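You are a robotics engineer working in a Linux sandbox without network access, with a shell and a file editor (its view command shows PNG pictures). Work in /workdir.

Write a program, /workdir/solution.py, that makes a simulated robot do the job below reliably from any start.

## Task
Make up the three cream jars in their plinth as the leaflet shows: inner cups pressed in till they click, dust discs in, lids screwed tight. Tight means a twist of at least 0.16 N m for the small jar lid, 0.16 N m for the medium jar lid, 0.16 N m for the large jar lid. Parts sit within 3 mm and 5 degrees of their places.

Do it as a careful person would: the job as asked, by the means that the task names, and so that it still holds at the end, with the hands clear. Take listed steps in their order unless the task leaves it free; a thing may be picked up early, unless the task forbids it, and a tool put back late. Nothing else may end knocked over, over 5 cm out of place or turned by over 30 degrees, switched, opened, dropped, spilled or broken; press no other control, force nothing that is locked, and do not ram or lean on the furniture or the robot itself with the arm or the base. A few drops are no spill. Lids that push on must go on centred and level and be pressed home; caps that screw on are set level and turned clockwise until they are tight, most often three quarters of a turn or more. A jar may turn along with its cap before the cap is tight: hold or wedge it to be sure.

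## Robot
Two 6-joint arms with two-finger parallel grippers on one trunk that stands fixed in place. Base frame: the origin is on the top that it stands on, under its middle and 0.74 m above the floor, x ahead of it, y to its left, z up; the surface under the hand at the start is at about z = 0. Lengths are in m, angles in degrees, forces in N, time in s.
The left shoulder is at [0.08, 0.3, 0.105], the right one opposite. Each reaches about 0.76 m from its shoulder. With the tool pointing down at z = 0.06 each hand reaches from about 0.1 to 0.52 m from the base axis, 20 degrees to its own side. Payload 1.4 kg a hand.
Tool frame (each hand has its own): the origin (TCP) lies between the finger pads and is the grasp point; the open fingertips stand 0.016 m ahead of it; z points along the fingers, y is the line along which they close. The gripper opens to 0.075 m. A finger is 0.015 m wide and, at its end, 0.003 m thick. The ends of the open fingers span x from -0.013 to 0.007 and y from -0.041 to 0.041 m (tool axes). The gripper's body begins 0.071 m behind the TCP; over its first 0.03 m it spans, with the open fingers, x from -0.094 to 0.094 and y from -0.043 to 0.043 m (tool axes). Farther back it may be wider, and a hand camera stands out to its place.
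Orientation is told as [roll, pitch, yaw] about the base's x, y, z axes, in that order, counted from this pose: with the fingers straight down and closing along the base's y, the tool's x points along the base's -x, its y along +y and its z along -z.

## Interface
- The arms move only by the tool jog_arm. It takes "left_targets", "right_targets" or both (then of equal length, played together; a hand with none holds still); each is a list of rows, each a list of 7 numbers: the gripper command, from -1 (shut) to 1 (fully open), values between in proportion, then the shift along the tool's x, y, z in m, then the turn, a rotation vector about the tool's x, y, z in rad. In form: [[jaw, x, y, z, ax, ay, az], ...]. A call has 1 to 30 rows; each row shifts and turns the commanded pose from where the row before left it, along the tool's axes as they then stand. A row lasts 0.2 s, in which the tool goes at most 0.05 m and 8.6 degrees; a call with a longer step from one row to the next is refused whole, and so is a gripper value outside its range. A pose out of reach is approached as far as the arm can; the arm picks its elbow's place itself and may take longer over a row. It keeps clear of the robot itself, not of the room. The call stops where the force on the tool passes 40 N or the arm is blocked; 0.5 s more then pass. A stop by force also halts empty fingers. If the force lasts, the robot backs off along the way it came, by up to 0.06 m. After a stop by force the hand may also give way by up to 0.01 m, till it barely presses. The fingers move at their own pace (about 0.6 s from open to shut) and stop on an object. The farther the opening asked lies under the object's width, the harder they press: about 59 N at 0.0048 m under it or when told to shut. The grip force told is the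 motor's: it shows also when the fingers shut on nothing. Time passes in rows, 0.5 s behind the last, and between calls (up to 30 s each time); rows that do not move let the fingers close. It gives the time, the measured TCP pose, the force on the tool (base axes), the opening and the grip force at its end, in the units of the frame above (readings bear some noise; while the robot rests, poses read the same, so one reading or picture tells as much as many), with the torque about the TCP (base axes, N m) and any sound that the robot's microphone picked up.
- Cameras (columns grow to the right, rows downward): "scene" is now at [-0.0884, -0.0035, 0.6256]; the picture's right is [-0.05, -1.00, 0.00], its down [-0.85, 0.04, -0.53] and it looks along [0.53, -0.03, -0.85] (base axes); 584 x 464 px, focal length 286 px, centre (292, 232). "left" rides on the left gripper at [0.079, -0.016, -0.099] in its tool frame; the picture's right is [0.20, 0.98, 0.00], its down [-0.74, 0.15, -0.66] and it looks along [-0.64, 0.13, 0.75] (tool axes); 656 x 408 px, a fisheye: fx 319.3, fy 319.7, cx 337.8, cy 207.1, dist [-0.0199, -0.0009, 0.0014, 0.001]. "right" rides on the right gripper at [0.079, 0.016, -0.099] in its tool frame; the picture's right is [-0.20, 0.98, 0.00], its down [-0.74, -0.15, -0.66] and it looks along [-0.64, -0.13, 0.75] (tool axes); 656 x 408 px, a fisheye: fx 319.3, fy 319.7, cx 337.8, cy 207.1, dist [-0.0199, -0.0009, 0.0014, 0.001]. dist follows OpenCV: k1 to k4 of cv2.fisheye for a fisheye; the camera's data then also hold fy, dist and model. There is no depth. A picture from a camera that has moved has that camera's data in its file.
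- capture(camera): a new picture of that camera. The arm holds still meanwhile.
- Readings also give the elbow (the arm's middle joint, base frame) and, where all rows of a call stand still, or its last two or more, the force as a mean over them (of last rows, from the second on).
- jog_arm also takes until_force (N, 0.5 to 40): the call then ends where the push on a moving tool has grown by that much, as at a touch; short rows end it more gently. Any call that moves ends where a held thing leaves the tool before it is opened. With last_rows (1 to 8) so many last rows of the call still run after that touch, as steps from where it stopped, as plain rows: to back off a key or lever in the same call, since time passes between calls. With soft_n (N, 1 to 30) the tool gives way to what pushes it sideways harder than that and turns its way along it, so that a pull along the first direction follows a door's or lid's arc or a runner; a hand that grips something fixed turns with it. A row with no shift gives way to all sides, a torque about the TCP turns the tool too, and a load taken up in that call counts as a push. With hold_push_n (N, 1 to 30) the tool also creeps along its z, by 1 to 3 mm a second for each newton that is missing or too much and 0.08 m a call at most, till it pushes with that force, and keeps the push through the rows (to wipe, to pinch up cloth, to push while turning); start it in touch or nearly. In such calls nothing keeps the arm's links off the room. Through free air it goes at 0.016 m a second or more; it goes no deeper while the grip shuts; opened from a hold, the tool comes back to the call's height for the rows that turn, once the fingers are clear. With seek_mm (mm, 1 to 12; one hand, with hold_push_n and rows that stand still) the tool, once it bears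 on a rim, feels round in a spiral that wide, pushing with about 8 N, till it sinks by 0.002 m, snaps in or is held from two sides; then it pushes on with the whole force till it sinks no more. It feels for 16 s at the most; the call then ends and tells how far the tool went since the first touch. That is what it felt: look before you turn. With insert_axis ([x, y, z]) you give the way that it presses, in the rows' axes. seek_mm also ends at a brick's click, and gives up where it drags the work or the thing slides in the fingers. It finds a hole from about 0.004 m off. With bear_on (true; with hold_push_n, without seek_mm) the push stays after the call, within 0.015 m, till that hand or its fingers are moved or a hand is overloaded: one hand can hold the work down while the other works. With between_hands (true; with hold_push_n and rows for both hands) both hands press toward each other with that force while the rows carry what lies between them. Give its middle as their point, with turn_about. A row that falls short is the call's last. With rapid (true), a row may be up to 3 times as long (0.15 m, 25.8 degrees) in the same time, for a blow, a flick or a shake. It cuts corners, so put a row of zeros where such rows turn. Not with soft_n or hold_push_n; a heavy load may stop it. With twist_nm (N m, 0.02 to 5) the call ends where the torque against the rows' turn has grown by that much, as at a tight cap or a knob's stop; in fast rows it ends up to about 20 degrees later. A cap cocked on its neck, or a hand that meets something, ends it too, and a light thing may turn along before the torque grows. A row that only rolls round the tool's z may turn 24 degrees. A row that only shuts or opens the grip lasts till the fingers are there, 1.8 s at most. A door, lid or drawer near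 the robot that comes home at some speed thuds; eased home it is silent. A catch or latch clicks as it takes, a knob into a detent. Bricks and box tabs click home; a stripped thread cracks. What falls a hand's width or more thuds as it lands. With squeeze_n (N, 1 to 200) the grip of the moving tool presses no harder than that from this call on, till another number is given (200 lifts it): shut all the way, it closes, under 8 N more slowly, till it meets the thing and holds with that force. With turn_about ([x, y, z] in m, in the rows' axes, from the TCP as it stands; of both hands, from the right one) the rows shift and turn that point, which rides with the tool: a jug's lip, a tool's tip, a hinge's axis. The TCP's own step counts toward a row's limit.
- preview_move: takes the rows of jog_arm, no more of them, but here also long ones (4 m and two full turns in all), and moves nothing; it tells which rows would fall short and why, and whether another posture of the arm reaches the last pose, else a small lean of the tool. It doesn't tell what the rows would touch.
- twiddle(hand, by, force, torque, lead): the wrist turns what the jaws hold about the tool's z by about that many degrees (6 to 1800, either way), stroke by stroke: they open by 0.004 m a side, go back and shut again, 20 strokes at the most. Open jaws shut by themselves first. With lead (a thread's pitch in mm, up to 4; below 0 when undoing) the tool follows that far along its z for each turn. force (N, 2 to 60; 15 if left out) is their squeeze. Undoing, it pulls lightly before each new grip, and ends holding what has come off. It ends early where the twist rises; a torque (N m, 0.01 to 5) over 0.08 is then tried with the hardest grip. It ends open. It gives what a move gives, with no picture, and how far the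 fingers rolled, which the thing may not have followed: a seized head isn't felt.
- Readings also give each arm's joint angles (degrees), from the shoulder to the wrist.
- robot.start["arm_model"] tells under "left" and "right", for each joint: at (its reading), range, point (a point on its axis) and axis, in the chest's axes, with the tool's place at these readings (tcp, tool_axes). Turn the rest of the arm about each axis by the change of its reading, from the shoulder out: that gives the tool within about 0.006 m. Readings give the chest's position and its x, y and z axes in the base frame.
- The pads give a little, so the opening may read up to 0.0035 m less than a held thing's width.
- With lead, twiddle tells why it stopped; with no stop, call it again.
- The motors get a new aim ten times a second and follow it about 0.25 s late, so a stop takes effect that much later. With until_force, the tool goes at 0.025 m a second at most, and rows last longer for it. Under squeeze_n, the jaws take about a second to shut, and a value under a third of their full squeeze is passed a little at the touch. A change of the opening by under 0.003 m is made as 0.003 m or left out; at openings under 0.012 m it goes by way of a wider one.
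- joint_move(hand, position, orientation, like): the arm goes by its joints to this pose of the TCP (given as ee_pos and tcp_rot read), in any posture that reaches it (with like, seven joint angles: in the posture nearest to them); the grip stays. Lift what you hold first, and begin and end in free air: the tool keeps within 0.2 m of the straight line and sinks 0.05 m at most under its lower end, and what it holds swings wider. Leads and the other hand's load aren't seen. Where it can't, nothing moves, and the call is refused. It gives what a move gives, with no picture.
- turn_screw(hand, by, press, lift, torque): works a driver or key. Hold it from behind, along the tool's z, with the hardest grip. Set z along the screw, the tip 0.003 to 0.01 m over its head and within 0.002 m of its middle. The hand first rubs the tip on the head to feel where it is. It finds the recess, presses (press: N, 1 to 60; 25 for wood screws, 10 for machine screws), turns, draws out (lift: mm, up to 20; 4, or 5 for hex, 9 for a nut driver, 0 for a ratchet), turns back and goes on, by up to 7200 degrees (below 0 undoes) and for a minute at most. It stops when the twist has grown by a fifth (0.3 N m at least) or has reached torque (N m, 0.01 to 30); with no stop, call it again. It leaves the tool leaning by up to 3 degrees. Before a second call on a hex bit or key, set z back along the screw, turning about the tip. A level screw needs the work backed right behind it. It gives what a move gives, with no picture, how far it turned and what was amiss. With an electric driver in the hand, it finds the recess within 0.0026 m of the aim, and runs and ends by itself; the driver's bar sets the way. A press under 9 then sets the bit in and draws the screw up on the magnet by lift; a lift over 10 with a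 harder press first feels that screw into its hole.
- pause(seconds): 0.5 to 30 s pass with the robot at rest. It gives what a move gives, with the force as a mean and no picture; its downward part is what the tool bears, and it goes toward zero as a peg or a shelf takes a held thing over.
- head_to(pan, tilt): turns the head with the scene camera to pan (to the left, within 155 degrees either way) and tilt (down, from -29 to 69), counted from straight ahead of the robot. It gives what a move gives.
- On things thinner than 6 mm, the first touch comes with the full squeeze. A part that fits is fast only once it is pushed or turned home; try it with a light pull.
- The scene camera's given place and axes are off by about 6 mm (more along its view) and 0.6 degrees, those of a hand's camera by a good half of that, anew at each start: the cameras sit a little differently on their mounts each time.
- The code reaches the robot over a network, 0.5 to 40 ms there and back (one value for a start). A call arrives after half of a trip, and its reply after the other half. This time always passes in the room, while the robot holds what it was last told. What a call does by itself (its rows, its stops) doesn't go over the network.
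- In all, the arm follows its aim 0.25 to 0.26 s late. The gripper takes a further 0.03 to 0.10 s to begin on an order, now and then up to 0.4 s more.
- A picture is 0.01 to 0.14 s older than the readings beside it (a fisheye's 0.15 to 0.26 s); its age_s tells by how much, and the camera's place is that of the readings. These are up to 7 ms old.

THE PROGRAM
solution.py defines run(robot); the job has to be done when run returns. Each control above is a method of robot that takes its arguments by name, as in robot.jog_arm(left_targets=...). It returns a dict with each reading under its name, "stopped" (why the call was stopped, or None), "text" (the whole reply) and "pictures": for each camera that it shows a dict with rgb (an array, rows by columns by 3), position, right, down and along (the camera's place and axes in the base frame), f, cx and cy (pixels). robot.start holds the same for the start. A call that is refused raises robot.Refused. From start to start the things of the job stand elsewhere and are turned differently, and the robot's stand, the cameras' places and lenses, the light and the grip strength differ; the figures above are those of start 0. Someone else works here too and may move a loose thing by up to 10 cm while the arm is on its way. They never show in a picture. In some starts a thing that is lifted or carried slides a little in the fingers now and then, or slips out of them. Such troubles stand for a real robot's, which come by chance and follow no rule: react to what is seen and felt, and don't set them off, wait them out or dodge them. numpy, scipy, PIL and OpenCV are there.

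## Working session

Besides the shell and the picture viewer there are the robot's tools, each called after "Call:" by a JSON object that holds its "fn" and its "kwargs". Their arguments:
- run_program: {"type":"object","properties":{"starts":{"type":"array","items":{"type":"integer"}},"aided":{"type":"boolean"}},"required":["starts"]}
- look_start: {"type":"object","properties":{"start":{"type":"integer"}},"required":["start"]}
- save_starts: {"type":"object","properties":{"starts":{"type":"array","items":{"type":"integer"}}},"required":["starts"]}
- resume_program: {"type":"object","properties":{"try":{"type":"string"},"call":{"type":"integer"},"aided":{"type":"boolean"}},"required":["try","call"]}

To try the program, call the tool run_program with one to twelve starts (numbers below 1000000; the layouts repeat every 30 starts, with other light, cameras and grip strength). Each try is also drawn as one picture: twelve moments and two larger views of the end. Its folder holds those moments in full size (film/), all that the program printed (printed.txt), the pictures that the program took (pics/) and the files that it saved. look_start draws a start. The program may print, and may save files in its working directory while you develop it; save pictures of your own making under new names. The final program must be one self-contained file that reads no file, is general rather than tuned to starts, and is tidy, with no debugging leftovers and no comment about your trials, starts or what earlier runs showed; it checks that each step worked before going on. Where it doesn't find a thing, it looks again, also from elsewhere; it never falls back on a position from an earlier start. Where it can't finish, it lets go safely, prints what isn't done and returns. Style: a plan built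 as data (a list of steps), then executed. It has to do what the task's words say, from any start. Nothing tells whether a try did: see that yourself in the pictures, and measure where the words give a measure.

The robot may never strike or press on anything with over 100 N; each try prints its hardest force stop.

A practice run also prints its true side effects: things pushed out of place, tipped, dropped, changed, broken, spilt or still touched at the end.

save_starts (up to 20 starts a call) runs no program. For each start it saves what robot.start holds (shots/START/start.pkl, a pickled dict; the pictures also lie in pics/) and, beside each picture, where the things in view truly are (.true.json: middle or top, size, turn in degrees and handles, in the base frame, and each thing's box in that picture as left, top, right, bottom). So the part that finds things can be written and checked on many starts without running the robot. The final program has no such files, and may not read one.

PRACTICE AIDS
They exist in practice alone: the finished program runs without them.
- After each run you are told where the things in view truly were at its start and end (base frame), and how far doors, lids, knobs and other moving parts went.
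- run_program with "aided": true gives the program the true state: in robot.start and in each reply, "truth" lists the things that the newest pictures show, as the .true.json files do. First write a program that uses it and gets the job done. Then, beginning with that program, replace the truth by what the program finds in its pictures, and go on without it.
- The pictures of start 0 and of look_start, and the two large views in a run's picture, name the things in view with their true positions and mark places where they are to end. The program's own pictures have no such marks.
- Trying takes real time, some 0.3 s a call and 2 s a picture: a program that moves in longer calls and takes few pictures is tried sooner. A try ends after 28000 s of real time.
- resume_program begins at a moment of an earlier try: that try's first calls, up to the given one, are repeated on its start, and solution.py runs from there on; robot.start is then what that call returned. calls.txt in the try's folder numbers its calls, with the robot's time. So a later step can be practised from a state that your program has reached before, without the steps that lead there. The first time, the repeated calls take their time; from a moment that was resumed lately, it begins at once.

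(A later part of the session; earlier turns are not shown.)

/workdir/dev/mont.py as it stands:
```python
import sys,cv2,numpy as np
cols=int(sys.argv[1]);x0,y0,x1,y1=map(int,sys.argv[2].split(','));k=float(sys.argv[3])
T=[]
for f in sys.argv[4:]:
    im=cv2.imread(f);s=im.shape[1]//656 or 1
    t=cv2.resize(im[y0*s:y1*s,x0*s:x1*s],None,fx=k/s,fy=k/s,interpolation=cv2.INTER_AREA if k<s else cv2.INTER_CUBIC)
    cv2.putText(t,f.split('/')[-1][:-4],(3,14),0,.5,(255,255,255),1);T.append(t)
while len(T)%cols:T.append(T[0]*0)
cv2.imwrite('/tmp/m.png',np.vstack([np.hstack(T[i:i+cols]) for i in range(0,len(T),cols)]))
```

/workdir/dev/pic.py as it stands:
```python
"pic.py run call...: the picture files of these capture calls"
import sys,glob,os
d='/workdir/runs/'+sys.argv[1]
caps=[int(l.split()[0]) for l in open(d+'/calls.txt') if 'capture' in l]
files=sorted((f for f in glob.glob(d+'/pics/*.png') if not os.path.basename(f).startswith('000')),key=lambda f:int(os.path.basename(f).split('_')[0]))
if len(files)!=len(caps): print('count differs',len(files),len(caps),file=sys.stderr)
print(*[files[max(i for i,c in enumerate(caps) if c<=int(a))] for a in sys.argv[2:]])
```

Call:
{"fn": "run_program", "kwargs": {"starts": [72,73,74,75,76,77,78,79,80,90,91,93]}}

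```text
start 72: the program ran to its end; ended at 2598 s after 1216 calls; force stops 0; side effects: none; picture: runs/032_start72/film.png
truly, at the start (base frame, m): small outer jar middle [0.247, 0.223, 0.027], turned -52.0 degrees; small dust disc middle [0.14, -0.138, 0.008], turned 107.0 degrees; medium outer jar middle [0.434, 0.071, 0.03], turned 74.0 degrees; medium dust disc middle [0.433, -0.038, 0.016], turned 109.0 degrees; large outer jar middle [0.238, 0.361, 0.031], turned -30.0 degrees; large dust disc middle [0.413, -0.157, 0.016], turned -37.0 degrees; small inner cup middle [0.448, 0.288, 0.025], turned -101.0 degrees; small jar lid middle [0.281, -0.212, 0.021], turned -5.0 degrees; medium inner cup middle [0.176, -0.048, 0.02], turned 23.0 degrees; medium jar lid middle [0.522, -0.281, 0.013], turned 59.0 degrees; large inner cup middle [0.155, 0.075, 0.021], turned -91.0 degrees; large jar lid middle [0.398, -0.353, 0.013], turned 45.0 degrees; jar plinth middle [0.343, 0.045, 0.02], turned -90.0 degrees; kit board middle [0.345, 0.045, 0.004], turned -90.0 degrees; teal t-shirt middle [0.447, 0.568, 0.044], its own corners (two of the hem, then the upper outer ends) [[0.353, 0.559, 0.004], [0.457, 0.587, 0.002], [0.366, 0.439, 0.012], [0.378, 0.627, 0.001]], the middle of its top edge [0.557, 0.535, 0.004], 12% lying open; cream jar leaflet middle [0.608, 0.075, 0.133], turned -89.0 degrees
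truly, at the end (base frame, m): small outer jar middle [0.348, 0.129, 0.041], turned -1.0 degrees; medium outer jar middle [0.349, 0.053, 0.044], turned 90.0 degrees; large outer jar middle [0.348, -0.031, 0.045], turned -90.0 degrees; large dust disc middle [0.413, -0.157, 0.016], turned -37.0 degrees; small jar lid middle [0.348, 0.129, 0.064], turned -31.0 degrees; medium jar lid middle [0.349, 0.053, 0.069], turned 54.0 degrees; large inner cup middle [0.155, 0.075, 0.021], turned -91.0 degrees; large jar lid middle [0.398, -0.353, 0.013], turned 45.0 degrees; teal t-shirt middle [0.447, 0.568, 0.044], its own corners (two of the hem, then the upper outer ends) [[0.353, 0.559, 0.004], [0.457, 0.587, 0.002], [0.366, 0.439, 0.012], [0.378, 0.627, 0.001]], the middle of its top edge [0.557, 0.535, 0.004], 12% lying open
put in the large inner cup: no hand can get at it
put in the large inner cup: it is nowhere to be seen
put in the large inner cup: it is nowhere to be seen
put in the large inner cup: it is nowhere to be seen
put in the large inner cup: it is nowhere to be seen
put in the large inner cup: it is nowhere to be seen
put in the large inner cup: it is nowhere to be seen
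put in the large inner cup: it is nowhere to be seen
put in the large inner cup: it is nowhere to be seen
put in the large inner cup: it is nowhere to be seen
put in the medium dust disc: it is nowhere to be seen
put in the large inner cup: it is nowhere to be seen
put in the large inner cup: it is nowhere to be seen
put in the large inner cup: it is nowhere to be seen
put in the large inner cup: it is nowhere to be seen
put in the large inner cup: it is nowhere to be seen
Not done: put in the large inner cup; press the large inner cup home; put in the large dust disc; put on the large jar lid; screw the large jar lid tight
calls 1216 time 2598 real 3132

start 73: the program ran to its end; ended at 1185 s after 913 calls; force stops 0; side effects: none; picture: runs/032_start73/film.png
truly, at the start (base frame, m): small outer jar middle [0.212, 0.164, 0.027], turned 155.0 degrees; small dust disc middle [0.211, -0.149, 0.016], turned -100.0 degrees; medium outer jar middle [0.307, 0.195, 0.03], turned 176.0 degrees; medium dust disc middle [0.39, -0.206, 0.016], turned 19.0 degrees; large outer jar middle [0.256, 0.312, 0.031], turned 148.0 degrees; large dust disc middle [0.384, 0.097, 0.016], turned -86.0 degrees; small inner cup middle [0.162, 0.102, 0.025], turned -155.0 degrees; small jar lid middle [0.195, -0.232, 0.021], turned -160.0 degrees; medium inner cup middle [0.06, -0.12, 0.02], turned -121.0 degrees; medium jar lid middle [0.285, -0.281, 0.021], turned -90.0 degrees; large inner cup middle [0.146, -0.073, 0.027], turned 29.0 degrees; large jar lid middle [0.394, -0.338, 0.021], turned 75.0 degrees; teal t-shirt middle [0.397, 0.518, 0.044], its own corners (two of the hem, then the upper outer ends) [[0.303, 0.509, 0.004], [0.407, 0.537,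 0.002], [0.316, 0.389, 0.012], [0.328, 0.577, 0.001]], the middle of its top edge [0.507, 0.485, 0.004], 12% lying open; jar plinth middle [0.293, -0.005, 0.02], turned -90.0 degrees; cream jar leaflet middle [0.555, -0.005, 0.133], turned -90.0 degrees; kit board middle [0.295, -0.005, 0.004], turned -90.0 degrees
truly, at the end (base frame, m): small outer jar middle [0.298, 0.079, 0.041], turned 179.0 degrees; medium outer jar middle [0.298, 0.003, 0.044], turned 89.0 degrees; medium dust disc middle [0.298, 0.002, 0.069], turned 53.0 degrees; large outer jar middle [0.298, -0.081, 0.045], turned -1.0 degrees; large dust disc middle [0.298, -0.081, 0.072], turned -129.0 degrees; small jar lid middle [0.298, 0.079, 0.064], turned -101.0 degrees; medium inner cup middle [0.298, 0.003, 0.047], turned -1.0 degrees; medium jar lid middle [0.298, 0.003, 0.069], turned -130.0 degrees; large inner cup middle [0.298, -0.081, 0.049], turned 56.0 degrees; large jar lid middle [0.298, -0.081, 0.072], turned 45.0 degrees; teal t-shirt middle [0.397, 0.518, 0.044], its own corners (two of the hem, then the upper outer ends) [[0.303, 0.509, 0.004], [0.407, 0.537, 0.002], [0.316, 0.389, 0.012], [0.328, 0.577, 0.001]], the middle of its top edge [0.507, 0.485, 0.004], 12% lying open
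All three jars are made up.
calls 913 time 1185 real 1634

start 74: the program ran to its end; ended at 1113 s after 936 calls; force stops 0; side effects: none; picture: runs/032_start74/film.png
truly, at the start (base frame, m): small outer jar middle [0.215, 0.369, 0.027], turned -70.0 degrees; small dust disc middle [0.235, 0.064, 0.016], turned 150.0 degrees; medium outer jar middle [0.437, 0.364, 0.03], turned 113.0 degrees; medium dust disc middle [0.454, 0.14, 0.016], turned -174.0 degrees; large outer jar middle [0.264, 0.459, 0.031], turned 139.0 degrees; large dust disc middle [0.393, -0.063, 0.016], turned 177.0 degrees; small inner cup middle [0.219, 0.239, 0.025], turned 33.0 degrees; small jar lid middle [0.234, -0.181, 0.021], turned -76.0 degrees; medium inner cup middle [0.137, 0.071, 0.02], turned 61.0 degrees; medium jar lid middle [0.322, -0.119, 0.021], turned -172.0 degrees; large inner cup middle [0.145, -0.096, 0.021], turned 157.0 degrees; large jar lid middle [0.455, -0.143, 0.021], turned 37.0 degrees; jar plinth middle [0.343, 0.145, 0.02], turned -90.0 degrees; kit board middle [0.345, 0.145, 0.004], turned -90.0 degrees; cream jar leaflet middle [0.608, 0.169, 0.133], turned -89.0 degrees; teal t-shirt middle [0.447, 0.668, 0.044], its own corners (two of the hem, then the upper outer ends) [[0.353, 0.659, 0.004], [0.457, 0.687, 0.002], [0.366, 0.539, 0.012], [0.378, 0.727, 0.001]], the middle of its top edge [0.557, 0.635, 0.004], 12% lying open
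truly, at the end (base frame, m): small outer jar middle [0.348, 0.229, 0.041], turned 180.0 degrees; medium outer jar middle [0.348, 0.153, 0.044], turned 0.0 degrees; large outer jar middle [0.348, 0.069, 0.045], turned 90.0 degrees; small jar lid middle [0.348, 0.229, 0.064], turned 143.0 degrees; medium jar lid middle [0.348, 0.153, 0.069], turned 43.0 degrees; large jar lid middle [0.348, 0.069, 0.072], turned 6.0 degrees; teal t-shirt middle [0.447, 0.668, 0.044], its own corners (two of the hem, then the upper outer ends) [[0.353, 0.659, 0.004], [0.457, 0.687, 0.002], [0.366, 0.539, 0.012], [0.378, 0.727, 0.001]], the middle of its top edge [0.557, 0.635, 0.004], 12% lying open; jar plinth middle [0.343, 0.145, 0.02], turned -90.0 degrees; kit board middle [0.345, 0.145, 0.004], turned -90.0 degrees
All three jars are made up.
calls 936 time 1113 real 1626

start 75: the program ran to its end; ended at 1263 s after 985 calls; force stops 0; side effects: none; picture: runs/032_start75/film.png
truly, at the start (base frame, m): small outer jar middle [0.294, 0.326, 0.027], turned 151.0 degrees; small dust disc middle [0.212, -0.171, 0.016], turned -144.0 degrees; medium outer jar middle [0.459, 0.172, 0.03], turned 166.0 degrees; medium dust disc middle [0.352, -0.161, 0.016], turned 176.0 degrees; large outer jar middle [0.206, 0.214, 0.031], turned -129.0 degrees; large dust disc middle [0.444, 0.053, 0.016], turned 81.0 degrees; small inner cup middle [0.214, 0.122, 0.025], turned -94.0 degrees; small jar lid middle [0.198, -0.292, 0.017], turned 55.0 degrees; medium inner cup middle [0.185, 0.025, 0.022], turned 18.0 degrees; medium jar lid middle [0.53, -0.256, 0.013], turned -98.0 degrees; large inner cup middle [0.099, -0.034, 0.021], turned -156.0 degrees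; large jar lid middle [0.408, -0.328, 0.013], turned 67.0 degrees; jar plinth middle [0.343, 0.045, 0.02], turned -90.0 degrees; kit board middle [0.345, 0.045, 0.004], turned -90.0 degrees; teal t-shirt middle [0.447, 0.568, 0.044], its own corners (two of the hem, then the upper outer ends) [[0.353, 0.559, 0.004], [0.457, 0.587, 0.002], [0.366, 0.439, 0.012], [0.378, 0.627, 0.001]], the middle of its top edge [0.557, 0.535, 0.004], 12% lying open; cream jar leaflet middle [0.618, 0.02, 0.133], turned -91.0 degrees
truly, at the end (base frame, m): small outer jar middle [0.348, 0.129, 0.041], turned 89.0 degrees; medium outer jar middle [0.348, 0.053, 0.044], turned 179.0 degrees; large outer jar middle [0.348, -0.031, 0.045], turned 0.0 degrees; large dust disc middle [0.347, -0.031, 0.072], turned 19.0 degrees; small jar lid middle [0.348, 0.129, 0.064], turned 75.0 degrees; medium jar lid middle [0.348, 0.053, 0.069], turned -109.0 degrees; large inner cup middle [0.348, -0.031, 0.049], turned 86.0 degrees; large jar lid middle [0.348, -0.031, 0.072], turned -12.0 degrees; teal t-shirt middle [0.447, 0.568, 0.044], its own corners (two of the hem, then the upper outer ends) [[0.353, 0.559, 0.004], [0.457, 0.587, 0.002], [0.366, 0.439, 0.012], [0.378, 0.627, 0.001]], the middle of its top edge [0.557, 0.535, 0.004], 12% lying open
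All three jars are made up.
calls 985 time 1263 real 1711

start 76: the program ran to its end; ended at 1238 s after 1012 calls; force stops 1, the hardest at 40 N; side effects: none; picture: runs/032_start76/film.png
truly, at the start (base frame, m): small outer jar middle [0.23, 0.195, 0.027], turned 131.0 degrees; small dust disc middle [0.264, -0.257, 0.016], turned 101.0 degrees; medium outer jar middle [0.44, -0.029, 0.03], turned -43.0 degrees; medium dust disc middle [0.45, -0.166, 0.016], turned 129.0 degrees; large outer jar middle [0.381, 0.274, 0.031], turned 64.0 degrees; large dust disc middle [0.437, -0.244, 0.016], turned 85.0 degrees; small inner cup middle [0.445, 0.199, 0.025], turned -177.0 degrees; small jar lid middle [0.233, -0.399, 0.018], turned -124.0 degrees; medium inner cup middle [0.186, -0.119, 0.023], turned 174.0 degrees; medium jar lid middle [0.357, -0.457, 0.013], turned 71.0 degrees; large inner cup middle [0.191, -0.244, 0.026], turned -57.0 degrees; large jar lid middle [0.337, -0.339, 0.021], turned -35.0 degrees; teal t-shirt middle [0.447, 0.468, 0.044], its own corners (two of the hem, then the upper outer ends) [[0.353, 0.459, 0.004], [0.457, 0.487, 0.002], [0.366, 0.339, 0.012], [0.378, 0.527, 0.001]], the middle of its top edge [0.557, 0.435, 0.004], 12% lying open; jar plinth middle [0.343, -0.055, 0.02], turned -90.0 degrees; kit board middle [0.345, -0.055, 0.004], turned -90.0 degrees; cream jar leaflet middle [0.605, -0.055, 0.133], turned -90.0 degrees
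truly, at the end (base frame, m): small outer jar middle [0.348, 0.029, 0.041], turned -180.0 degrees; medium outer jar middle [0.348, -0.047, 0.044], turned 179.0 degrees; medium dust disc middle [0.347, -0.047, 0.069], turned -140.0 degrees; large outer jar middle [0.347, -0.131, 0.045], turned -90.0 degrees; large dust disc middle [0.348, -0.131, 0.072], turned -12.0 degrees; small jar lid middle [0.348, 0.029, 0.064], turned -91.0 degrees; medium inner cup middle [0.348, -0.047, 0.047], turned 40.0 degrees; medium jar lid middle [0.348, -0.047, 0.069], turned 67.0 degrees; large inner cup middle [0.347, -0.131, 0.049], turned -124.0 degrees; large jar lid middle [0.347, -0.131, 0.072], turned -78.0 degrees; teal t-shirt middle [0.447, 0.468, 0.044], its own corners (two of the hem, then the upper outer ends) [[0.353, 0.459, 0.004], [0.457, 0.487, 0.002], [0.366, 0.339, 0.012], [0.378, 0.527, 0.001]], the middle of its top edge [0.557, 0.435, 0.004], 12% lying open
All three jars are made up.
calls 1012 time 1238 real 1701

start 77: the program ran to its end; ended at 1224 s after 985 calls; force stops 0; side effects: none; picture: runs/032_start77/film.png
truly, at the start (base frame, m): small outer jar middle [0.265, 0.315, 0.027], turned 99.0 degrees; small dust disc middle [0.091, -0.018, 0.008], turned 82.0 degrees; medium outer jar middle [0.442, 0.226, 0.03], turned -120.0 degrees; medium dust disc middle [0.33, -0.174, 0.016], turned -45.0 degrees; large outer jar middle [0.294, 0.403, 0.028], turned -112.0 degrees; large dust disc middle [0.443, 0.065, 0.016], turned 115.0 degrees; small inner cup middle [0.243, 0.167, 0.025], turned -60.0 degrees; small jar lid middle [0.244, -0.256, 0.021], turned 26.0 degrees; medium inner cup middle [0.161, 0.025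, 0.02], turned 177.0 degrees; medium jar lid middle [0.328, -0.342, 0.013], turned 83.0 degrees; large inner cup middle [0.122, -0.143, 0.021], turned 135.0 degrees; large jar lid middle [0.467, -0.309, 0.017], turned 2.0 degrees; jar plinth middle [0.343, 0.045, 0.02], turned -90.0 degrees; kit board middle [0.345, 0.045, 0.004], turned -90.0 degrees; teal t-shirt middle [0.447, 0.568, 0.044], its own corners (two of the hem, then the upper outer ends) [[0.353, 0.559, 0.004], [0.457, 0.587, 0.002], [0.366, 0.439, 0.012], [0.378, 0.627, 0.001]], the middle of its top edge [0.557, 0.535, 0.004], 12% lying open; cream jar leaflet middle [0.609, 0.003, 0.133], turned -87.0 degrees
truly, at the end (base frame, m): small outer jar middle [0.348, 0.13, 0.041], turned 90.0 degrees; medium outer jar middle [0.349, 0.053, 0.044], turned 180.0 degrees; large outer jar middle [0.348, -0.03, 0.045], turned 90.0 degrees; large dust disc middle [0.347, -0.03, 0.072], turned 19.0 degrees; small jar lid middle [0.348, 0.13, 0.064], turned 7.0 degrees; medium jar lid middle [0.349, 0.053, 0.069], turned 73.0 degrees; large inner cup middle [0.348, -0.03, 0.049], turned 76.0 degrees; large jar lid middle [0.348, -0.03, 0.072], turned -29.0 degrees; teal t-shirt middle [0.447, 0.568, 0.044], its own corners (two of the hem, then the upper outer ends) [[0.353, 0.559, 0.004], [0.457, 0.587, 0.002], [0.366, 0.439, 0.012], [0.378, 0.627, 0.001]], the middle of its top edge [0.557, 0.535, 0.004], 12% lying open
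All three jars are made up.
calls 985 time 1224 real 1638

start 78: the program ran to its end; ended at 1094 s after 861 calls; force stops 0; side effects: none; picture: runs/032_start78/film.png
truly, at the start (base frame, m): small outer jar middle [0.221, 0.12, 0.027], turned -62.0 degrees; small dust disc middle [0.245, -0.276, 0.016], turned -171.0 degrees; medium outer jar middle [0.402, 0.132, 0.03], turned 179.0 degrees; medium dust disc middle [0.445, -0.243, 0.016], turned 46.0 degrees; large outer jar middle [0.239, 0.263, 0.031], turned 86.0 degrees; large dust disc middle [0.466, -0.098, 0.016], turned 170.0 degrees; small inner cup middle [0.212, 0.036, 0.025], turned -145.0 degrees; small jar lid middle [0.246, -0.399, 0.018], turned 80.0 degrees; medium inner cup middle [0.135, -0.057, 0.02], turned -36.0 degrees; medium jar lid middle [0.335, -0.436, 0.013], turned 60.0 degrees; large inner cup middle [0.235, -0.209, 0.029], turned 106.0 degrees; large jar lid middle [0.421, -0.399, 0.019], turned -74.0 degrees; teal t-shirt middle [0.447, 0.468, 0.044], its own corners (two of the hem, then the upper outer ends) [[0.353, 0.459, 0.004], [0.457, 0.487, 0.002], [0.366, 0.339, 0.012], [0.378, 0.527, 0.001]], the middle of its top edge [0.557, 0.435, 0.004], 12% lying open; jar plinth middle [0.343, -0.055, 0.02], turned -90.0 degrees; kit board middle [0.345, -0.055, 0.004], turned -90.0 degrees; cream jar leaflet middle [0.615, -0.041, 0.133], turned -91.0 degrees
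truly, at the end (base frame, m): small outer jar middle [0.348, 0.029, 0.041], turned -1.0 degrees; medium outer jar middle [0.348, -0.047, 0.044], turned 0.0 degrees; medium dust disc middle [0.348, -0.047, 0.069], turned 42.0 degrees; large outer jar middle [0.348, -0.131, 0.045], turned -91.0 degrees; large dust disc middle [0.348, -0.131, 0.072], turned -151.0 degrees; small jar lid middle [0.348, 0.029, 0.064], turned 87.0 degrees; medium inner cup middle [0.348, -0.047, 0.047], turned -103.0 degrees; medium jar lid middle [0.348, -0.047, 0.069], turned 49.0 degrees; large inner cup middle [0.348, -0.131, 0.049], turned 103.0 degrees; large jar lid middle [0.348, -0.131, 0.072], turned -97.0 degrees; teal t-shirt middle [0.447, 0.468, 0.044], its own corners (two of the hem, then the upper outer ends) [[0.353, 0.459, 0.004], [0.457, 0.487, 0.002], [0.366, 0.339, 0.012], [0.378, 0.527, 0.001]], the middle of its top edge [0.557, 0.435, 0.004], 12% lying open
All three jars are made up.
calls 861 time 1094 real 1515

start 79: the program ran to its end; ended at 1127 s after 954 calls; force stops 0; side effects: none; picture: runs/032_start79/film.png
truly, at the start (base frame, m): small outer jar middle [0.219, 0.366, 0.027], turned -33.0 degrees; small dust disc middle [0.267, 0.02, 0.016], turned -97.0 degrees; medium outer jar middle [0.444, 0.341, 0.03], turned -157.0 degrees; medium dust disc middle [0.439, 0.046, 0.016], turned -129.0 degrees; large outer jar middle [0.31, 0.419, 0.031], turned -120.0 degrees; large dust disc middle [0.333, -0.03, 0.016], turned -99.0 degrees; small inner cup middle [0.166, 0.218, 0.014], turned -92.0 degrees; small jar lid middle [0.295, -0.116, 0.021], turned 60.0 degrees; medium inner cup middle [0.249, 0.155, 0.028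], turned -90.0 degrees; medium jar lid middle [0.35, -0.201, 0.018], turned -41.0 degrees; large inner cup middle [0.178, 0.108, 0.021], turned -5.0 degrees; large jar lid middle [0.456, -0.199, 0.019], turned 77.0 degrees; jar plinth middle [0.343, 0.145, 0.02], turned -90.0 degrees; kit board middle [0.345, 0.145, 0.004], turned -90.0 degrees; cream jar leaflet middle [0.615, 0.119, 0.133], turned -92.0 degrees; teal t-shirt middle [0.447, 0.668, 0.044], its own corners (two of the hem, then the upper outer ends) [[0.353, 0.659, 0.004], [0.457, 0.687, 0.002], [0.366, 0.539, 0.012], [0.378, 0.727, 0.001]], the middle of its top edge [0.557, 0.635, 0.004], 12% lying open
truly, at the end (base frame, m): small outer jar middle [0.348, 0.229, 0.041], turned -91.0 degrees; medium outer jar middle [0.348, 0.153, 0.044], turned 180.0 degrees; large outer jar middle [0.348, 0.069, 0.045], turned 179.0 degrees; small jar lid middle [0.348, 0.229, 0.064], turned -51.0 degrees; medium jar lid middle [0.348, 0.153, 0.069], turned -41.0 degrees; large jar lid middle [0.348, 0.069, 0.072], turned 97.0 degrees; teal t-shirt middle [0.447, 0.668, 0.044], its own corners (two of the hem, then the upper outer ends) [[0.353, 0.659, 0.004], [0.457, 0.687, 0.002], [0.366, 0.539, 0.012], [0.378, 0.727, 0.001]], the middle of its top edge [0.557, 0.635, 0.004], 12% lying open; jar plinth middle [0.343, 0.145, 0.02], turned -90.0 degrees; kit board middle [0.345, 0.145, 0.004], turned -90.0 degrees
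All three jars are made up.
calls 954 time 1127 real 1587

start 80: the program ran to its end; ended at 1198 s after 998 calls; force stops 0; side effects: none; picture: runs/032_start80/film.png
truly, at the start (base frame, m): small outer jar middle [0.303, 0.217, 0.027], turned 170.0 degrees; small dust disc middle [0.122, -0.035, 0.008], turned -36.0 degrees; medium outer jar middle [0.456, -0.025, 0.03], turned -41.0 degrees; medium dust disc middle [0.447, 0.117, 0.016], turned 92.0 degrees; large outer jar middle [0.292, 0.328, 0.031], turned 49.0 degrees; large dust disc middle [0.421, -0.155, 0.016], turned -38.0 degrees; small inner cup middle [0.216, 0.133, 0.025], turned -168.0 degrees; small jar lid middle [0.235, -0.263, 0.021], turned 163.0 degrees; medium inner cup middle [0.111, 0.07, 0.02], turned -91.0 degrees; medium jar lid middle [0.517, -0.31, 0.013], turned -139.0 degrees; large inner cup middle [0.193, -0.115, 0.026], turned 16.0 degrees; large jar lid middle [0.398, -0.34, 0.013], turned -118.0 degrees; jar plinth middle [0.343, 0.045, 0.02], turned -90.0 degrees; kit board middle [0.345, 0.045, 0.004], turned -90.0 degrees; teal t-shirt middle [0.447, 0.568, 0.044], its own corners (two of the hem, then the upper outer ends) [[0.353, 0.559, 0.004], [0.457, 0.587, 0.002], [0.366, 0.439, 0.012], [0.378, 0.627, 0.001]], the middle of its top edge [0.557, 0.535, 0.004], 12% lying open; cream jar leaflet middle [0.613, 0.013, 0.133], turned -91.0 degrees
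truly, at the end (base frame, m): small outer jar middle [0.348, 0.129, 0.041], turned 180.0 degrees; medium outer jar middle [0.348, 0.053, 0.044], turned -1.0 degrees; large outer jar middle [0.348, -0.031, 0.045], turned -90.0 degrees; large dust disc middle [0.348, -0.031, 0.072], turned -35.0 degrees; small jar lid middle [0.348, 0.129, 0.064], turned 136.0 degrees; medium jar lid middle [0.348, 0.053, 0.069], turned -159.0 degrees; large inner cup middle [0.348, -0.031, 0.049], turned 92.0 degrees; large jar lid middle [0.348, -0.031, 0.072], turned -155.0 degrees; teal t-shirt middle [0.447, 0.568, 0.044], its own corners (two of the hem, then the upper outer ends) [[0.353, 0.559, 0.004], [0.457, 0.587, 0.002], [0.366, 0.439, 0.012], [0.378, 0.627, 0.001]], the middle of its top edge [0.557, 0.535, 0.004], 12% lying open
put in the medium outer jar: it slipped out of the fingers
All three jars are made up.
calls 998 time 1198 real 1647

start 90: the program ran to its end; ended at 1282 s after 1003 calls; force stops 0; side effects: none; picture: runs/032_start90/film.png
truly, at the start (base frame, m): small outer jar middle [0.176, 0.179, 0.023], turned 132.0 degrees; small dust disc middle [0.277, -0.178, 0.016], turned -53.0 degrees; medium outer jar middle [0.437, 0.176, 0.03], turned -159.0 degrees; medium dust disc middle [0.456, 0.05, 0.016], turned -158.0 degrees; large outer jar middle [0.272, 0.302, 0.031], turned -157.0 degrees; large dust disc middle [0.45, -0.161, 0.016], turned -65.0 degrees; small inner cup middle [0.454, 0.246, 0.025], turned 109.0 degrees; small jar lid middle [0.195, -0.305, 0.018], turned -171.0 degrees; medium inner cup middle [0.17, -0.059, 0.02], turned -12.0 degrees; medium jar lid middle [0.335, -0.281, 0.021], turned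 -90.0 degrees; large inner cup middle [0.195, -0.127, 0.027], turned 0.0 degrees; large jar lid middle [0.43, -0.348, 0.019], turned 0.0 degrees; teal t-shirt middle [0.447, 0.518, 0.044], its own corners (two of the hem, then the upper outer ends) [[0.353, 0.509, 0.004], [0.457, 0.537, 0.002], [0.366, 0.389, 0.012], [0.378, 0.577, 0.001]], the middle of its top edge [0.557, 0.485, 0.004], 12% lying open; jar plinth middle [0.343, -0.005, 0.02], turned -90.0 degrees; kit board middle [0.345, -0.005, 0.004], turned -90.0 degrees; cream jar leaflet middle [0.612, 0.005, 0.133], turned -90.0 degrees
truly, at the end (base frame, m): small outer jar middle [0.349, 0.079, 0.041], turned -90.0 degrees; medium outer jar middle [0.348, 0.003, 0.044], turned 179.0 degrees; large outer jar middle [0.348, -0.081, 0.045], turned 89.0 degrees; large dust disc middle [0.348, -0.081, 0.072], turned 28.0 degrees; small jar lid middle [0.349, 0.079, 0.064], turned -170.0 degrees; medium jar lid middle [0.348, 0.003, 0.069], turned -121.0 degrees; large inner cup middle [0.348, -0.081, 0.049], turned -76.0 degrees; large jar lid middle [0.348, -0.081, 0.072], turned -32.0 degrees; teal t-shirt middle [0.447, 0.518, 0.044], its own corners (two of the hem, then the upper outer ends) [[0.353, 0.509, 0.004], [0.457, 0.537, 0.002], [0.366, 0.389, 0.012], [0.378, 0.577, 0.001]], the middle of its top edge [0.557, 0.485, 0.004], 12% lying open
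All three jars are made up.
calls 1003 time 1282 real 1746

start 91: the program ran to its end; ended at 1449 s after 1185 calls; force stops 0; side effects: none; picture: runs/032_start91/film.png
truly, at the start (base frame, m): small outer jar middle [0.373, 0.349, 0.027], turned 10.0 degrees; small dust disc middle [0.235, -0.171, 0.016], turned 68.0 degrees; medium outer jar middle [0.453, 0.059, 0.03], turned 111.0 degrees; medium dust disc middle [0.331, -0.143, 0.016], turned 0.0 degrees; large outer jar middle [0.22, 0.341, 0.031], turned -80.0 degrees; large dust disc middle [0.442, -0.082, 0.016], turned -6.0 degrees; small inner cup middle [0.207, 0.122, 0.025], turned 144.0 degrees; small jar lid middle [0.197, -0.265, 0.019], turned 118.0 degrees; medium inner cup middle [0.088, -0.021, 0.02], turned 122.0 degrees; medium jar lid middle [0.336, -0.264, 0.021], turned 165.0 degrees; large inner cup middle [0.247, 0.035, 0.029], turned -105.0 degrees; large jar lid middle [0.458, -0.264, 0.021], turned 149.0 degrees; jar plinth middle [0.343, 0.045, 0.02], turned -90.0 degrees; cream jar leaflet middle [0.599, 0.107, 0.133], turned -89.0 degrees; kit board middle [0.345, 0.045, 0.004], turned -90.0 degrees; teal t-shirt middle [0.447, 0.568, 0.044], its own corners (two of the hem, then the upper outer ends) [[0.353, 0.559, 0.004], [0.457, 0.587, 0.002], [0.366, 0.439, 0.012], [0.378, 0.627, 0.001]], the middle of its top edge [0.557, 0.535, 0.004], 12% lying open
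truly, at the end (base frame, m): small outer jar middle [0.348, 0.129, 0.041], turned 0.0 degrees; medium outer jar middle [0.348, 0.053, 0.044], turned -180.0 degrees; large outer jar middle [0.347, -0.031, 0.045], turned 90.0 degrees; large dust disc middle [0.347, -0.031, 0.072], turned -20.0 degrees; small jar lid middle [0.348, 0.129, 0.064], turned 98.0 degrees; medium jar lid middle [0.348, 0.053, 0.069], turned -172.0 degrees; large inner cup middle [0.347, -0.031, 0.049], turned -101.0 degrees; large jar lid middle [0.347, -0.031, 0.072], turned 109.0 degrees; teal t-shirt middle [0.447, 0.568, 0.044], its own corners (two of the hem, then the upper outer ends) [[0.353, 0.559, 0.004], [0.457, 0.587, 0.002], [0.366, 0.439, 0.012], [0.378, 0.627, 0.001]], the middle of its top edge [0.557, 0.535, 0.004], 12% lying open
All three jars are made up.
calls 1185 time 1449 real 2002

start 93: the program ran to its end; ended at 1090 s after 896 calls; force stops 0; side effects: none; picture: runs/032_start93/film.png
truly, at the start (base frame, m): small outer jar middle [0.242, 0.212, 0.027], turned 124.0 degrees; small dust disc middle [0.156, -0.323, 0.008], turned 35.0 degrees; medium outer jar middle [0.44, 0.096, 0.03], turned 148.0 degrees; medium dust disc middle [0.455, -0.229, 0.016], turned -156.0 degrees; large outer jar middle [0.275, 0.1, 0.031], turned 86.0 degrees; large dust disc middle [0.434, -0.31, 0.016], turned -169.0 degrees; small inner cup middle [0.259, 0.006, 0.025], turned 34.0 degrees; small jar lid middle [0.26, -0.429, 0.021], turned 73.0 degrees; medium inner cup middle [0.23, -0.173, 0.028], turned 37.0 degrees; medium jar lid middle [0.507, -0.403, 0.017], turned -69.0 degrees; large inner cup middle [0.149, -0.089, 0.021],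 turned 88.0 degrees; large jar lid middle [0.376, -0.431, 0.021], turned 30.0 degrees; teal t-shirt middle [0.447, 0.418, 0.044], its own corners (two of the hem, then the upper outer ends) [[0.353, 0.409, 0.004], [0.457, 0.437, 0.002], [0.366, 0.289, 0.012], [0.378, 0.477, 0.001]], the middle of its top edge [0.557, 0.385, 0.004], 12% lying open; jar plinth middle [0.343, -0.105, 0.02], turned -90.0 degrees; kit board middle [0.345, -0.105, 0.004], turned -90.0 degrees
truly, at the end (base frame, m): small outer jar middle [0.348, -0.021, 0.041], turned 89.0 degrees; medium outer jar middle [0.348, -0.097, 0.044], turned -1.0 degrees; medium dust disc middle [0.347, -0.097, 0.069], turned -151.0 degrees; large outer jar middle [0.347, -0.18, 0.045], turned 90.0 degrees; small inner cup middle [0.348, -0.021, 0.045], turned 139.0 degrees; small jar lid middle [0.348, -0.021, 0.064], turned 84.0 degrees; medium inner cup middle [0.348, -0.097, 0.047], turned 40.0 degrees; medium jar lid middle [0.348, -0.097, 0.069], turned 145.0 degrees; large inner cup middle [0.347, -0.18, 0.049], turned 28.0 degrees; large jar lid middle [0.347, -0.18, 0.072], turned -10.0 degrees; teal t-shirt middle [0.447, 0.418, 0.044], its own corners (two of the hem, then the upper outer ends) [[0.353, 0.409, 0.004], [0.457, 0.437, 0.002], [0.366, 0.289, 0.012], [0.378, 0.477, 0.001]], the middle of its top edge [0.557, 0.385, 0.004], 12% lying open; jar plinth middle [0.343, -0.105, 0.02], turned -90.0 degrees; kit board middle [0.345, -0.105, 0.004], turned -90.0 degrees
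All three jars are made up.
calls 896 time 1090 real 1557
```

```bash
cd /workdir; grep -n "STEP put in the large inner cup" runs/032_start72/log.txt | head -1; grep -v "   plinth" runs/032_start72/log.txt | awk '/overview/ && !o{o=1;print} /STEP put in the large inner cup/{f=1} f' | head -70 | cut -c1-420; cat src/e_bench.py
```

```text
89:215 246 STEP put in the large inner cup
4 8  overview small outer jar [259.7 221.9  28.5] t3; medium outer jar [452.1  69.8  30.2] t3; large outer jar [251.4 361.5  30.2] t4; small inner cup [465.  290.7  24.3] t1; medium inner cup [188.5 -52.3  20.3] t3; large inner cup [167.7  70.4  22.1] t5; small dust disc [ 151.7 -143.5    9.3] t8; medium dust disc [448.5 -41.7  18. ] t7; large dust disc [ 428.7 -162.4   18.3] t7; small jar lid [ 297.7 -220.3   29.1] 
215 246 STEP put in the large inner cup
215 246   choose large inner cup [167.7  70.4  22.1] t5 ['right', 'left'] ('right', 'pitch 0', 0.066)
221 261   survey [] none ['lcup']
224 277  overview small inner cup [464.4 290.4  24.8] t1; medium inner cup [188.4 -52.6  20.2] t3; large inner cup [543.8  -3.2  25.2] t79; small dust disc [ 151.8 -143.6    9.3] t7; medium dust disc [448.1 -41.5  18.3] t9; large dust disc [ 428.7 -162.4   18.4] t7; small jar lid [ 297.7 -220.    29. ] t30; medium jar lid [ 543.  -289.2   12.9] t2; large jar lid [ 416.  -362.8   12.1] t1
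224 277   choose large inner cup [543.8  -3.2  25.2] t79 ['right', 'left'] None
228 290   survey [] none ['lcup']
230 304  overview small inner cup [462.6 289.5  26. ] t11; medium inner cup [188.6 -53.   20.2] t3; large inner cup [ 547.  -107.9   27.8] t31; small dust disc [ 151.7 -143.6    9.2] t7; medium dust disc [448.2 -41.6  18.2] t8; large dust disc [ 428.6 -162.5   18.4] t7; small jar lid [ 297.8 -220.2   29. ] t30; medium jar lid [ 542.7 -289.4   13. ] t2; large jar lid [ 416.5 -363.1   11.8] t1
230 304   choose large inner cup [ 547.  -107.9   27.8] t31 ['right', 'left'] None
234 318   survey ['mlid'] none ['lcup']
236 330  overview small inner cup [465.7 291.1  23.9] t3; medium inner cup [188.5 -52.6  20.2] t3; large inner cup [554.9 255.8  27. ] t19; small dust disc [ 151.8 -143.6    9.3] t7; medium dust disc [448.3 -41.6  18.2] t8; large dust disc [ 428.7 -162.5   18.3] t7; small jar lid [ 297.8 -220.2   29. ] t30; large jar lid [ 415.8 -362.7   12.6] t1
236 330   choose large inner cup [554.9 255.8  27. ] t19 ['right', 'left'] None
239 342   survey [] none ['lcup']
242 354   survey ['scup'] none ['lcup']
246 373   survey [] none ['lcup', 'ldisc']
251 391   survey [] none ['lcup', 'ldisc']
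254 402   survey ['scup'] none ['lcup', 'ldisc']
257 413   survey ['scup', 'lcup', 'mdisc'] none ['ldisc']
257 413   choose large inner cup [534.5   0.2  27.6] t100 ['right', 'left'] None
262 422   survey ['mdisc', 'ldisc', 'lcup'] none []
262 422   choose large inner cup [543.  197.7  29. ] t100 ['right', 'left'] None
262 422   make_room TROUBLE no hand can get at it
262 422   choose large inner cup [543.  197.7  29. ] t100 ['right', 'left'] None
265 434   survey [] none ['lcup']
267 445  overview medium inner cup [188.6 -52.3  20.4] t4; large inner cup None; small dust disc [ 151.7 -143.5    9.3] t7; small jar lid [ 297.9 -220.3   29. ] t30; large jar lid [ 415.8 -362.7   12.7] t2
270 453   survey [] none ['lcup']
274 471   survey [] none ['lcup', 'ldisc']
278 486   survey [] none ['lcup', 'ldisc']
281 496   survey ['scup'] none ['lcup', 'ldisc']
284 507   survey ['scup'] none ['lcup', 'ldisc']
287 519   survey ['mcup', 'sdisc'] none ['lcup', 'ldisc']
291 538   survey [] none ['mcup', 'lcup', 'ldisc']
295 556   survey ['lcup'] none ['mcup', 'ldisc']
295 556   choose large inner cup [170.   69.2  19.3] t1 ['right', 'left'] ('right', 'pitch 0', 0.066)
300 573   survey [] none ['mcup', 'lcup', 'ldisc']
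303 586  overview medium inner cup [188.5 -52.5  20.2] t3; large inner cup [ 524.2 -110.5   25.8] t13; large dust disc [ 428.7 -162.4   18.4] t7; small jar lid [ 297.8 -220.    28.9] t30; large jar lid [ 416.2 -362.9   12.6] t1
303 586   choose large inner cup [ 524.2 -110.5   25.8] t13 ['right', 'left'] ('right', 'pitch 8', 0.066)
307 596   survey ['mlid'] none ['lcup']
309 606  overview medium inner cup [188.6 -52.8  20.3] t4; large inner cup [ 524.6 -112.5   25.6] t12; large dust disc [ 428.5 -162.4   18.4] t7; small jar lid [ 297.8 -219.9   29.1] t31; large jar lid [ 415.8 -362.8   12.5] t1
309 606   choose large inner cup [ 524.6 -112.5   25.6] t12 ['right', 'left'] ('right', 'pitch 0', 0.066)
312 616   survey [] none ['lcup']
315 624  overview medium inner cup [188.3 -52.4  20.3] t3; large inner cup [167.   71.   21.5] t2; large dust disc [ 428.5 -162.5   18.4] t7; small jar lid [ 297.5 -220.1   29.2] t31; large jar lid [ 416.1 -363.    12.2] t1
315 624   choose large inner cup [167.   71.   21.5] t2 ['right', 'left'] ('right', 'pitch 0', 0.066)
318 635   survey [] none ['lcup']
321 649  overview medium inner cup [188.5 -53.2  20.2] t3; large inner cup [543.9  -2.9  25.3] t78; large dust disc [ 428.7 -162.4   18.4] t7; small jar lid [ 297.9 -220.1   29. ] t30; large jar lid [ 416.  -362.8   12.4] t1
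321 649   choose large inner cup [543.9  -2.9  25.3] t78 ['right', 'left'] None
325 660   survey [] none ['lcup']
327 673  overview medium inner cup [188.6 -52.5  20.4] t4; large inner cup [ 547.3 -108.5   27.7] t31; large dust disc [ 428.7 -162.5   18.3] t6; small jar lid [ 297.6 -220.6   29. ] t30; large jar lid [ 416.1 -362.7   12.5] t1
327 673   choose large inner cup [ 547.3 -108.5   27.7] t31 ['right', 'left'] None
330 684   survey ['mlid'] none ['lcup']
332 695  overview medium inner cup [188.7 -52.8  20.4] t4; large inner cup [540.6 253.   28.2] t34; large dust disc [ 428.5 -162.5   18.4] t7; small jar lid [ 297.7 -220.4   29. ] t30; large jar lid [ 416.3 -363.    12.3] t1
332 695   choose large inner cup [540.6 253.   28.2] t34 ['right', 'left'] None
335 705   survey [] none ['lcup']
338 716  overview medium inner cup [188.6 -52.2  20.4] t4; large inner cup [166.9  71.3  21.4] t2; large dust disc [ 428.7 -162.4   18.3] t7; small jar lid [ 297.5 -220.1   29. ] t30; large jar lid [ 415.7 -362.9   12.4] t1
338 716   choose large inner cup [166.9  71.3  21.4] t2 ['right', 'left'] ('right', 'pitch 0', 0.066)
342 727   survey [] none ['lcup']
345 741  overview medium inner cup [188.7 -52.7  20.4] t4; large inner cup [545.2  -1.8  23.3] t86; large dust disc [ 428.5 -162.5   18.4] t7; small jar lid [ 297.9 -220.1   29.1] t31; large jar lid [ 416.2 -362.8   12.4] t1
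345 741   choose large inner cup [545.2  -1.8  23.3] t86 ['right', 'left'] None
349 752   survey [] none ['lcup']
351 765  overview medium inner cup [188.6 -52.6  20.3] t4; large inner cup [ 545.8 -121.    23.4] t85; large dust disc [ 428.6 -162.5   18.4] t7; small jar lid [ 297.7 -220.3   29. ] t30; large jar lid [ 415.7 -362.4   12.9] t2
351 765   choose large inner cup [ 545.8 -121.    23.4] t85 ['right', 'left'] None
354 775   survey ['mlid'] none ['lcup']
356 786  overview medium inner cup [188.6 -52.6  20.3] t4; large inner cup None; large dust disc [ 428.6 -162.5   18.3] t7; small jar lid [ 297.7 -220.1   29. ] t31; large jar lid [ 416.1 -363.    12.5] t1
358 786  overview medium inner cup [188.4 -52.4  20.3] t3; large inner cup [166.9  70.7  21.6] t2; large dust disc [ 428.6 -162.5   18.4] t7; small jar lid [ 298.1 -220.1   29.1] t31; large jar lid [ 416.  -363.    12.1] t1
358 786   choose large inner cup [166.9  70.7  21.6] t2 ['right', 'left'] ('right', 'pitch 0', 0.066)
361 799   survey [] none ['lcup']
364 812  overview medium inner cup [188.6 -52.5  20.3] t3; large inner cup [ 547.3 -108.6   27.7] t31; large dust disc [ 428.7 -162.3   18.4] t7; small jar lid [ 297.9 -220.3   29.1] t31; large jar lid [ 416.4 -362.9   12. ] t0
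364 812   choose large inner cup [ 547.3 -108.6   27.7] t31 ['right', 'left'] None
367 822   survey ['mlid'] none ['lcup']
369 834  overview medium inner cup [188.6 -52.9  20.3] t3; large inner cup [554.7 255.7  27.1] t20; large dust disc [ 428.6 -162.5   18.3] t7; small jar lid [ 297.8 -220.    29.1] t31; large jar lid [ 415.9 -362.8   12.5] t1
from d_arm import *
# ---------------------------------------------------------------- the parts and the bench

SIZES = {"small": 0.021, "medium": 0.025, "large": 0.029}      # half the width of a jar
HEIGHTS = {"jar": (0.038, 0.043, 0.046), "cup": (0.0345, 0.0395, 0.0425), "disc": (0.016,) * 3, "lid": (0.025,) * 3}
SHAPES = {"jar": jar_shape, "cup": cup_shape, "disc": disc_shape, "lid": lid_shape}
NAMES = {"jar": "outer jar", "cup": "inner cup", "disc": "dust disc", "lid": "jar lid"}


class Part:
    """A part's frame lies in the middle of its bottom."""

    def __init__(self, kind, size):
        self.kind, self.size, self.name = kind, size, f"{list(SIZES)[size]} {NAMES[kind]}"
        self.half, self.height = list(SIZES.values())[size], HEIGHTS[kind][size]
        self.shape = SHAPES[kind](self.half, self.height)
        self.period = {"jar": 90 * DEG, "disc": 180 * DEG}.get(kind)
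        self.width = {"jar": 2 * self.half, "cup": 2 * self.half - 0.01, "disc": 0.0025, "lid": 2 * self.half}[kind]
        self.tips = self.height - {"jar": 0.022 + size / 1000, "cup": 0.008, "disc": 0.0068, "lid": 0.016}[kind]
        self.squeeze = {"jar": 25, "cup": 10, "disc": 15, "lid": 35}[kind]
        self.colour = {"jar": PINK, "lid": GOLD}.get(kind, LIGHT).argmax()
        self.pose = None
        self.sure = False        # seen by a hand camera at that pose
        self.trace = None        # where it left a hand, till it has been looked for there
        self.home = False        # put in its place
        self.clicked = False
        self.presses = []        # the yaws at which a hand has pressed on it
        self.sweeps = 0

    @property
    def middle(self):
        return carry(self.pose, self.shape.middle)


def obstacle(*solids):
    return Shape(list(solids), [np.zeros((0, 19))])


MAST = obstacle(Ring(0, 0.055, 0, 0.03), Ring(0, 0.035, 0, 0.6))
# In the board's frame: other people's things lie to its left, and a wall stands to its right.
SURROUNDS = obstacle(
    Hull([(x, y, z) for front, side, z in ((0.012, 0.378, 0), (0.012, 0.378, 0.04), (0.06, 0.45, 0.12))
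          for x in (front, 0.3) for y in (side, 0.7)]),
    box((-0.6, 0.4), (-0.8, -0.67), (0, 0.5)))


@functools.cache
def hand_points(opening):
    """Points on the outside of the hand."""
    levels = np.r_[TIP:-0.015:-0.005, -0.02:-0.07:-0.008]
    sections = np.array([np.interp(-levels, -FINGER[:, 0], column) for column in FINGER.T]).T
    fingers = [(x, side * (opening / 2 + y), z) for z, (_, close, far, inner, outer) in zip(levels, sections)
               for x in np.linspace(close, far, 4) for y in (inner, outer) for side in (1, -1)]
    body = itertools.product(np.linspace(-0.094, 0.098, 9), np.linspace(-0.045, 0.045, 5), (-0.071, -0.12))
    wrist = [0.055 * heading(turn * DEG) + (-0.044, 0, z) for turn in range(0, 360, 45) for z in (-0.17, -0.22)]
    return np.array([*fingers, *body, *wrist])


class Bench:
    """What is known of where things are."""

    def __init__(self):
        self.plinth = self.board = None
        self.leaflet = None      # its shape and its pose
        self.parts = {(kind, size): Part(kind, size) for kind in SHAPES for size in range(3)}

    def loose(self):
        return [part for part in self.parts.values() if not part.home]

    def stack(self, part):
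        """The parts of the same jar."""
        return [self.parts[kind, part.size] for kind in SHAPES]

    def placed(self, but=()):
        return [(part.shape, part.pose) for part in self.parts.values() if part.pose is not None and part not in but]

    def things(self, but=()):
        return self.placed(but) + [(PLINTH, self.plinth)]

    def lay_out(self, plinth):
        """Starts from the plinth's place. The leaflet is taken to be wide until it has been seen."""
        self.plinth, self.board = plinth, plinth @ pose(p=(BOARD_SHIFT, 0, -PLINTH_TOP))
        self.leaflet = leaflet_shape(LEAFLET_HALF + 0.08, 0.015), self.board @ pose(p=LEAFLET_NEAR)

    def move_plinth(self, place):
        for part in self.parts.values():
            if part.home:
                part.pose = place @ inverse(self.plinth) @ part.pose
        self.plinth = place

    def on_plinth(self, points, margin=0.0):
        return (np.abs(carry(inverse(self.plinth), points)[..., :2]) - PLINTH_HALF).max(-1) < margin

    def on_table(self, points):
        return (points[..., 0] > -0.06) & (np.abs(carry(inverse(self.board), points)[..., 1]) < 0.64)

    def off_board(self, points):
        """How far points lie outside the board's edge, along each of its axes."""
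        return np.abs(carry(inverse(self.board), points)[..., :2]) - BOARD_HALF

    def ground(self, points, margin=0.0):
        return np.where(self.off_board(points).max(-1) < margin, BOARD_TOP, 0.0)

    def clearance(self, points, but=()):
        """The least gap between these points and anything but the ground."""
        gaps = [0.05]
        for shape, place in [*self.things(but), self.leaflet, (SURROUNDS, self.board), (MAST, np.eye(4))]:
            close = np.linalg.norm(points - carry(place, shape.middle), axis=1) < shape.extent + 0.03
            if close.any():
                gaps.append(shape.gap(carry(inverse(place), points[close])).min())
        return min(gaps)

    def headroom(self, points):
        return (points[:, 2] - self.ground(points, 0.002)).min()

    def seat(self, part):
        """Where a part is to end."""
        jar = self.parts["jar", part.size]
        if part is jar:
            return self.plinth @ pose(p=(*POCKETS[part.size][:2], -POCKET_DEPTH))
        rise = {"cup": 0.0015 - part.height, "disc": 0.0015 - 0.0062, "lid": -0.0085}[part.kind]
        return jar.pose @ pose(p=UP * (jar.height + rise))
```

```bash
cd /workdir; python3 dev/mont.py 3 100,0,560,330 1 $(python3 dev/pic.py 032_start72 221 295 300 318 257 262)
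```

```text
(no output)
```

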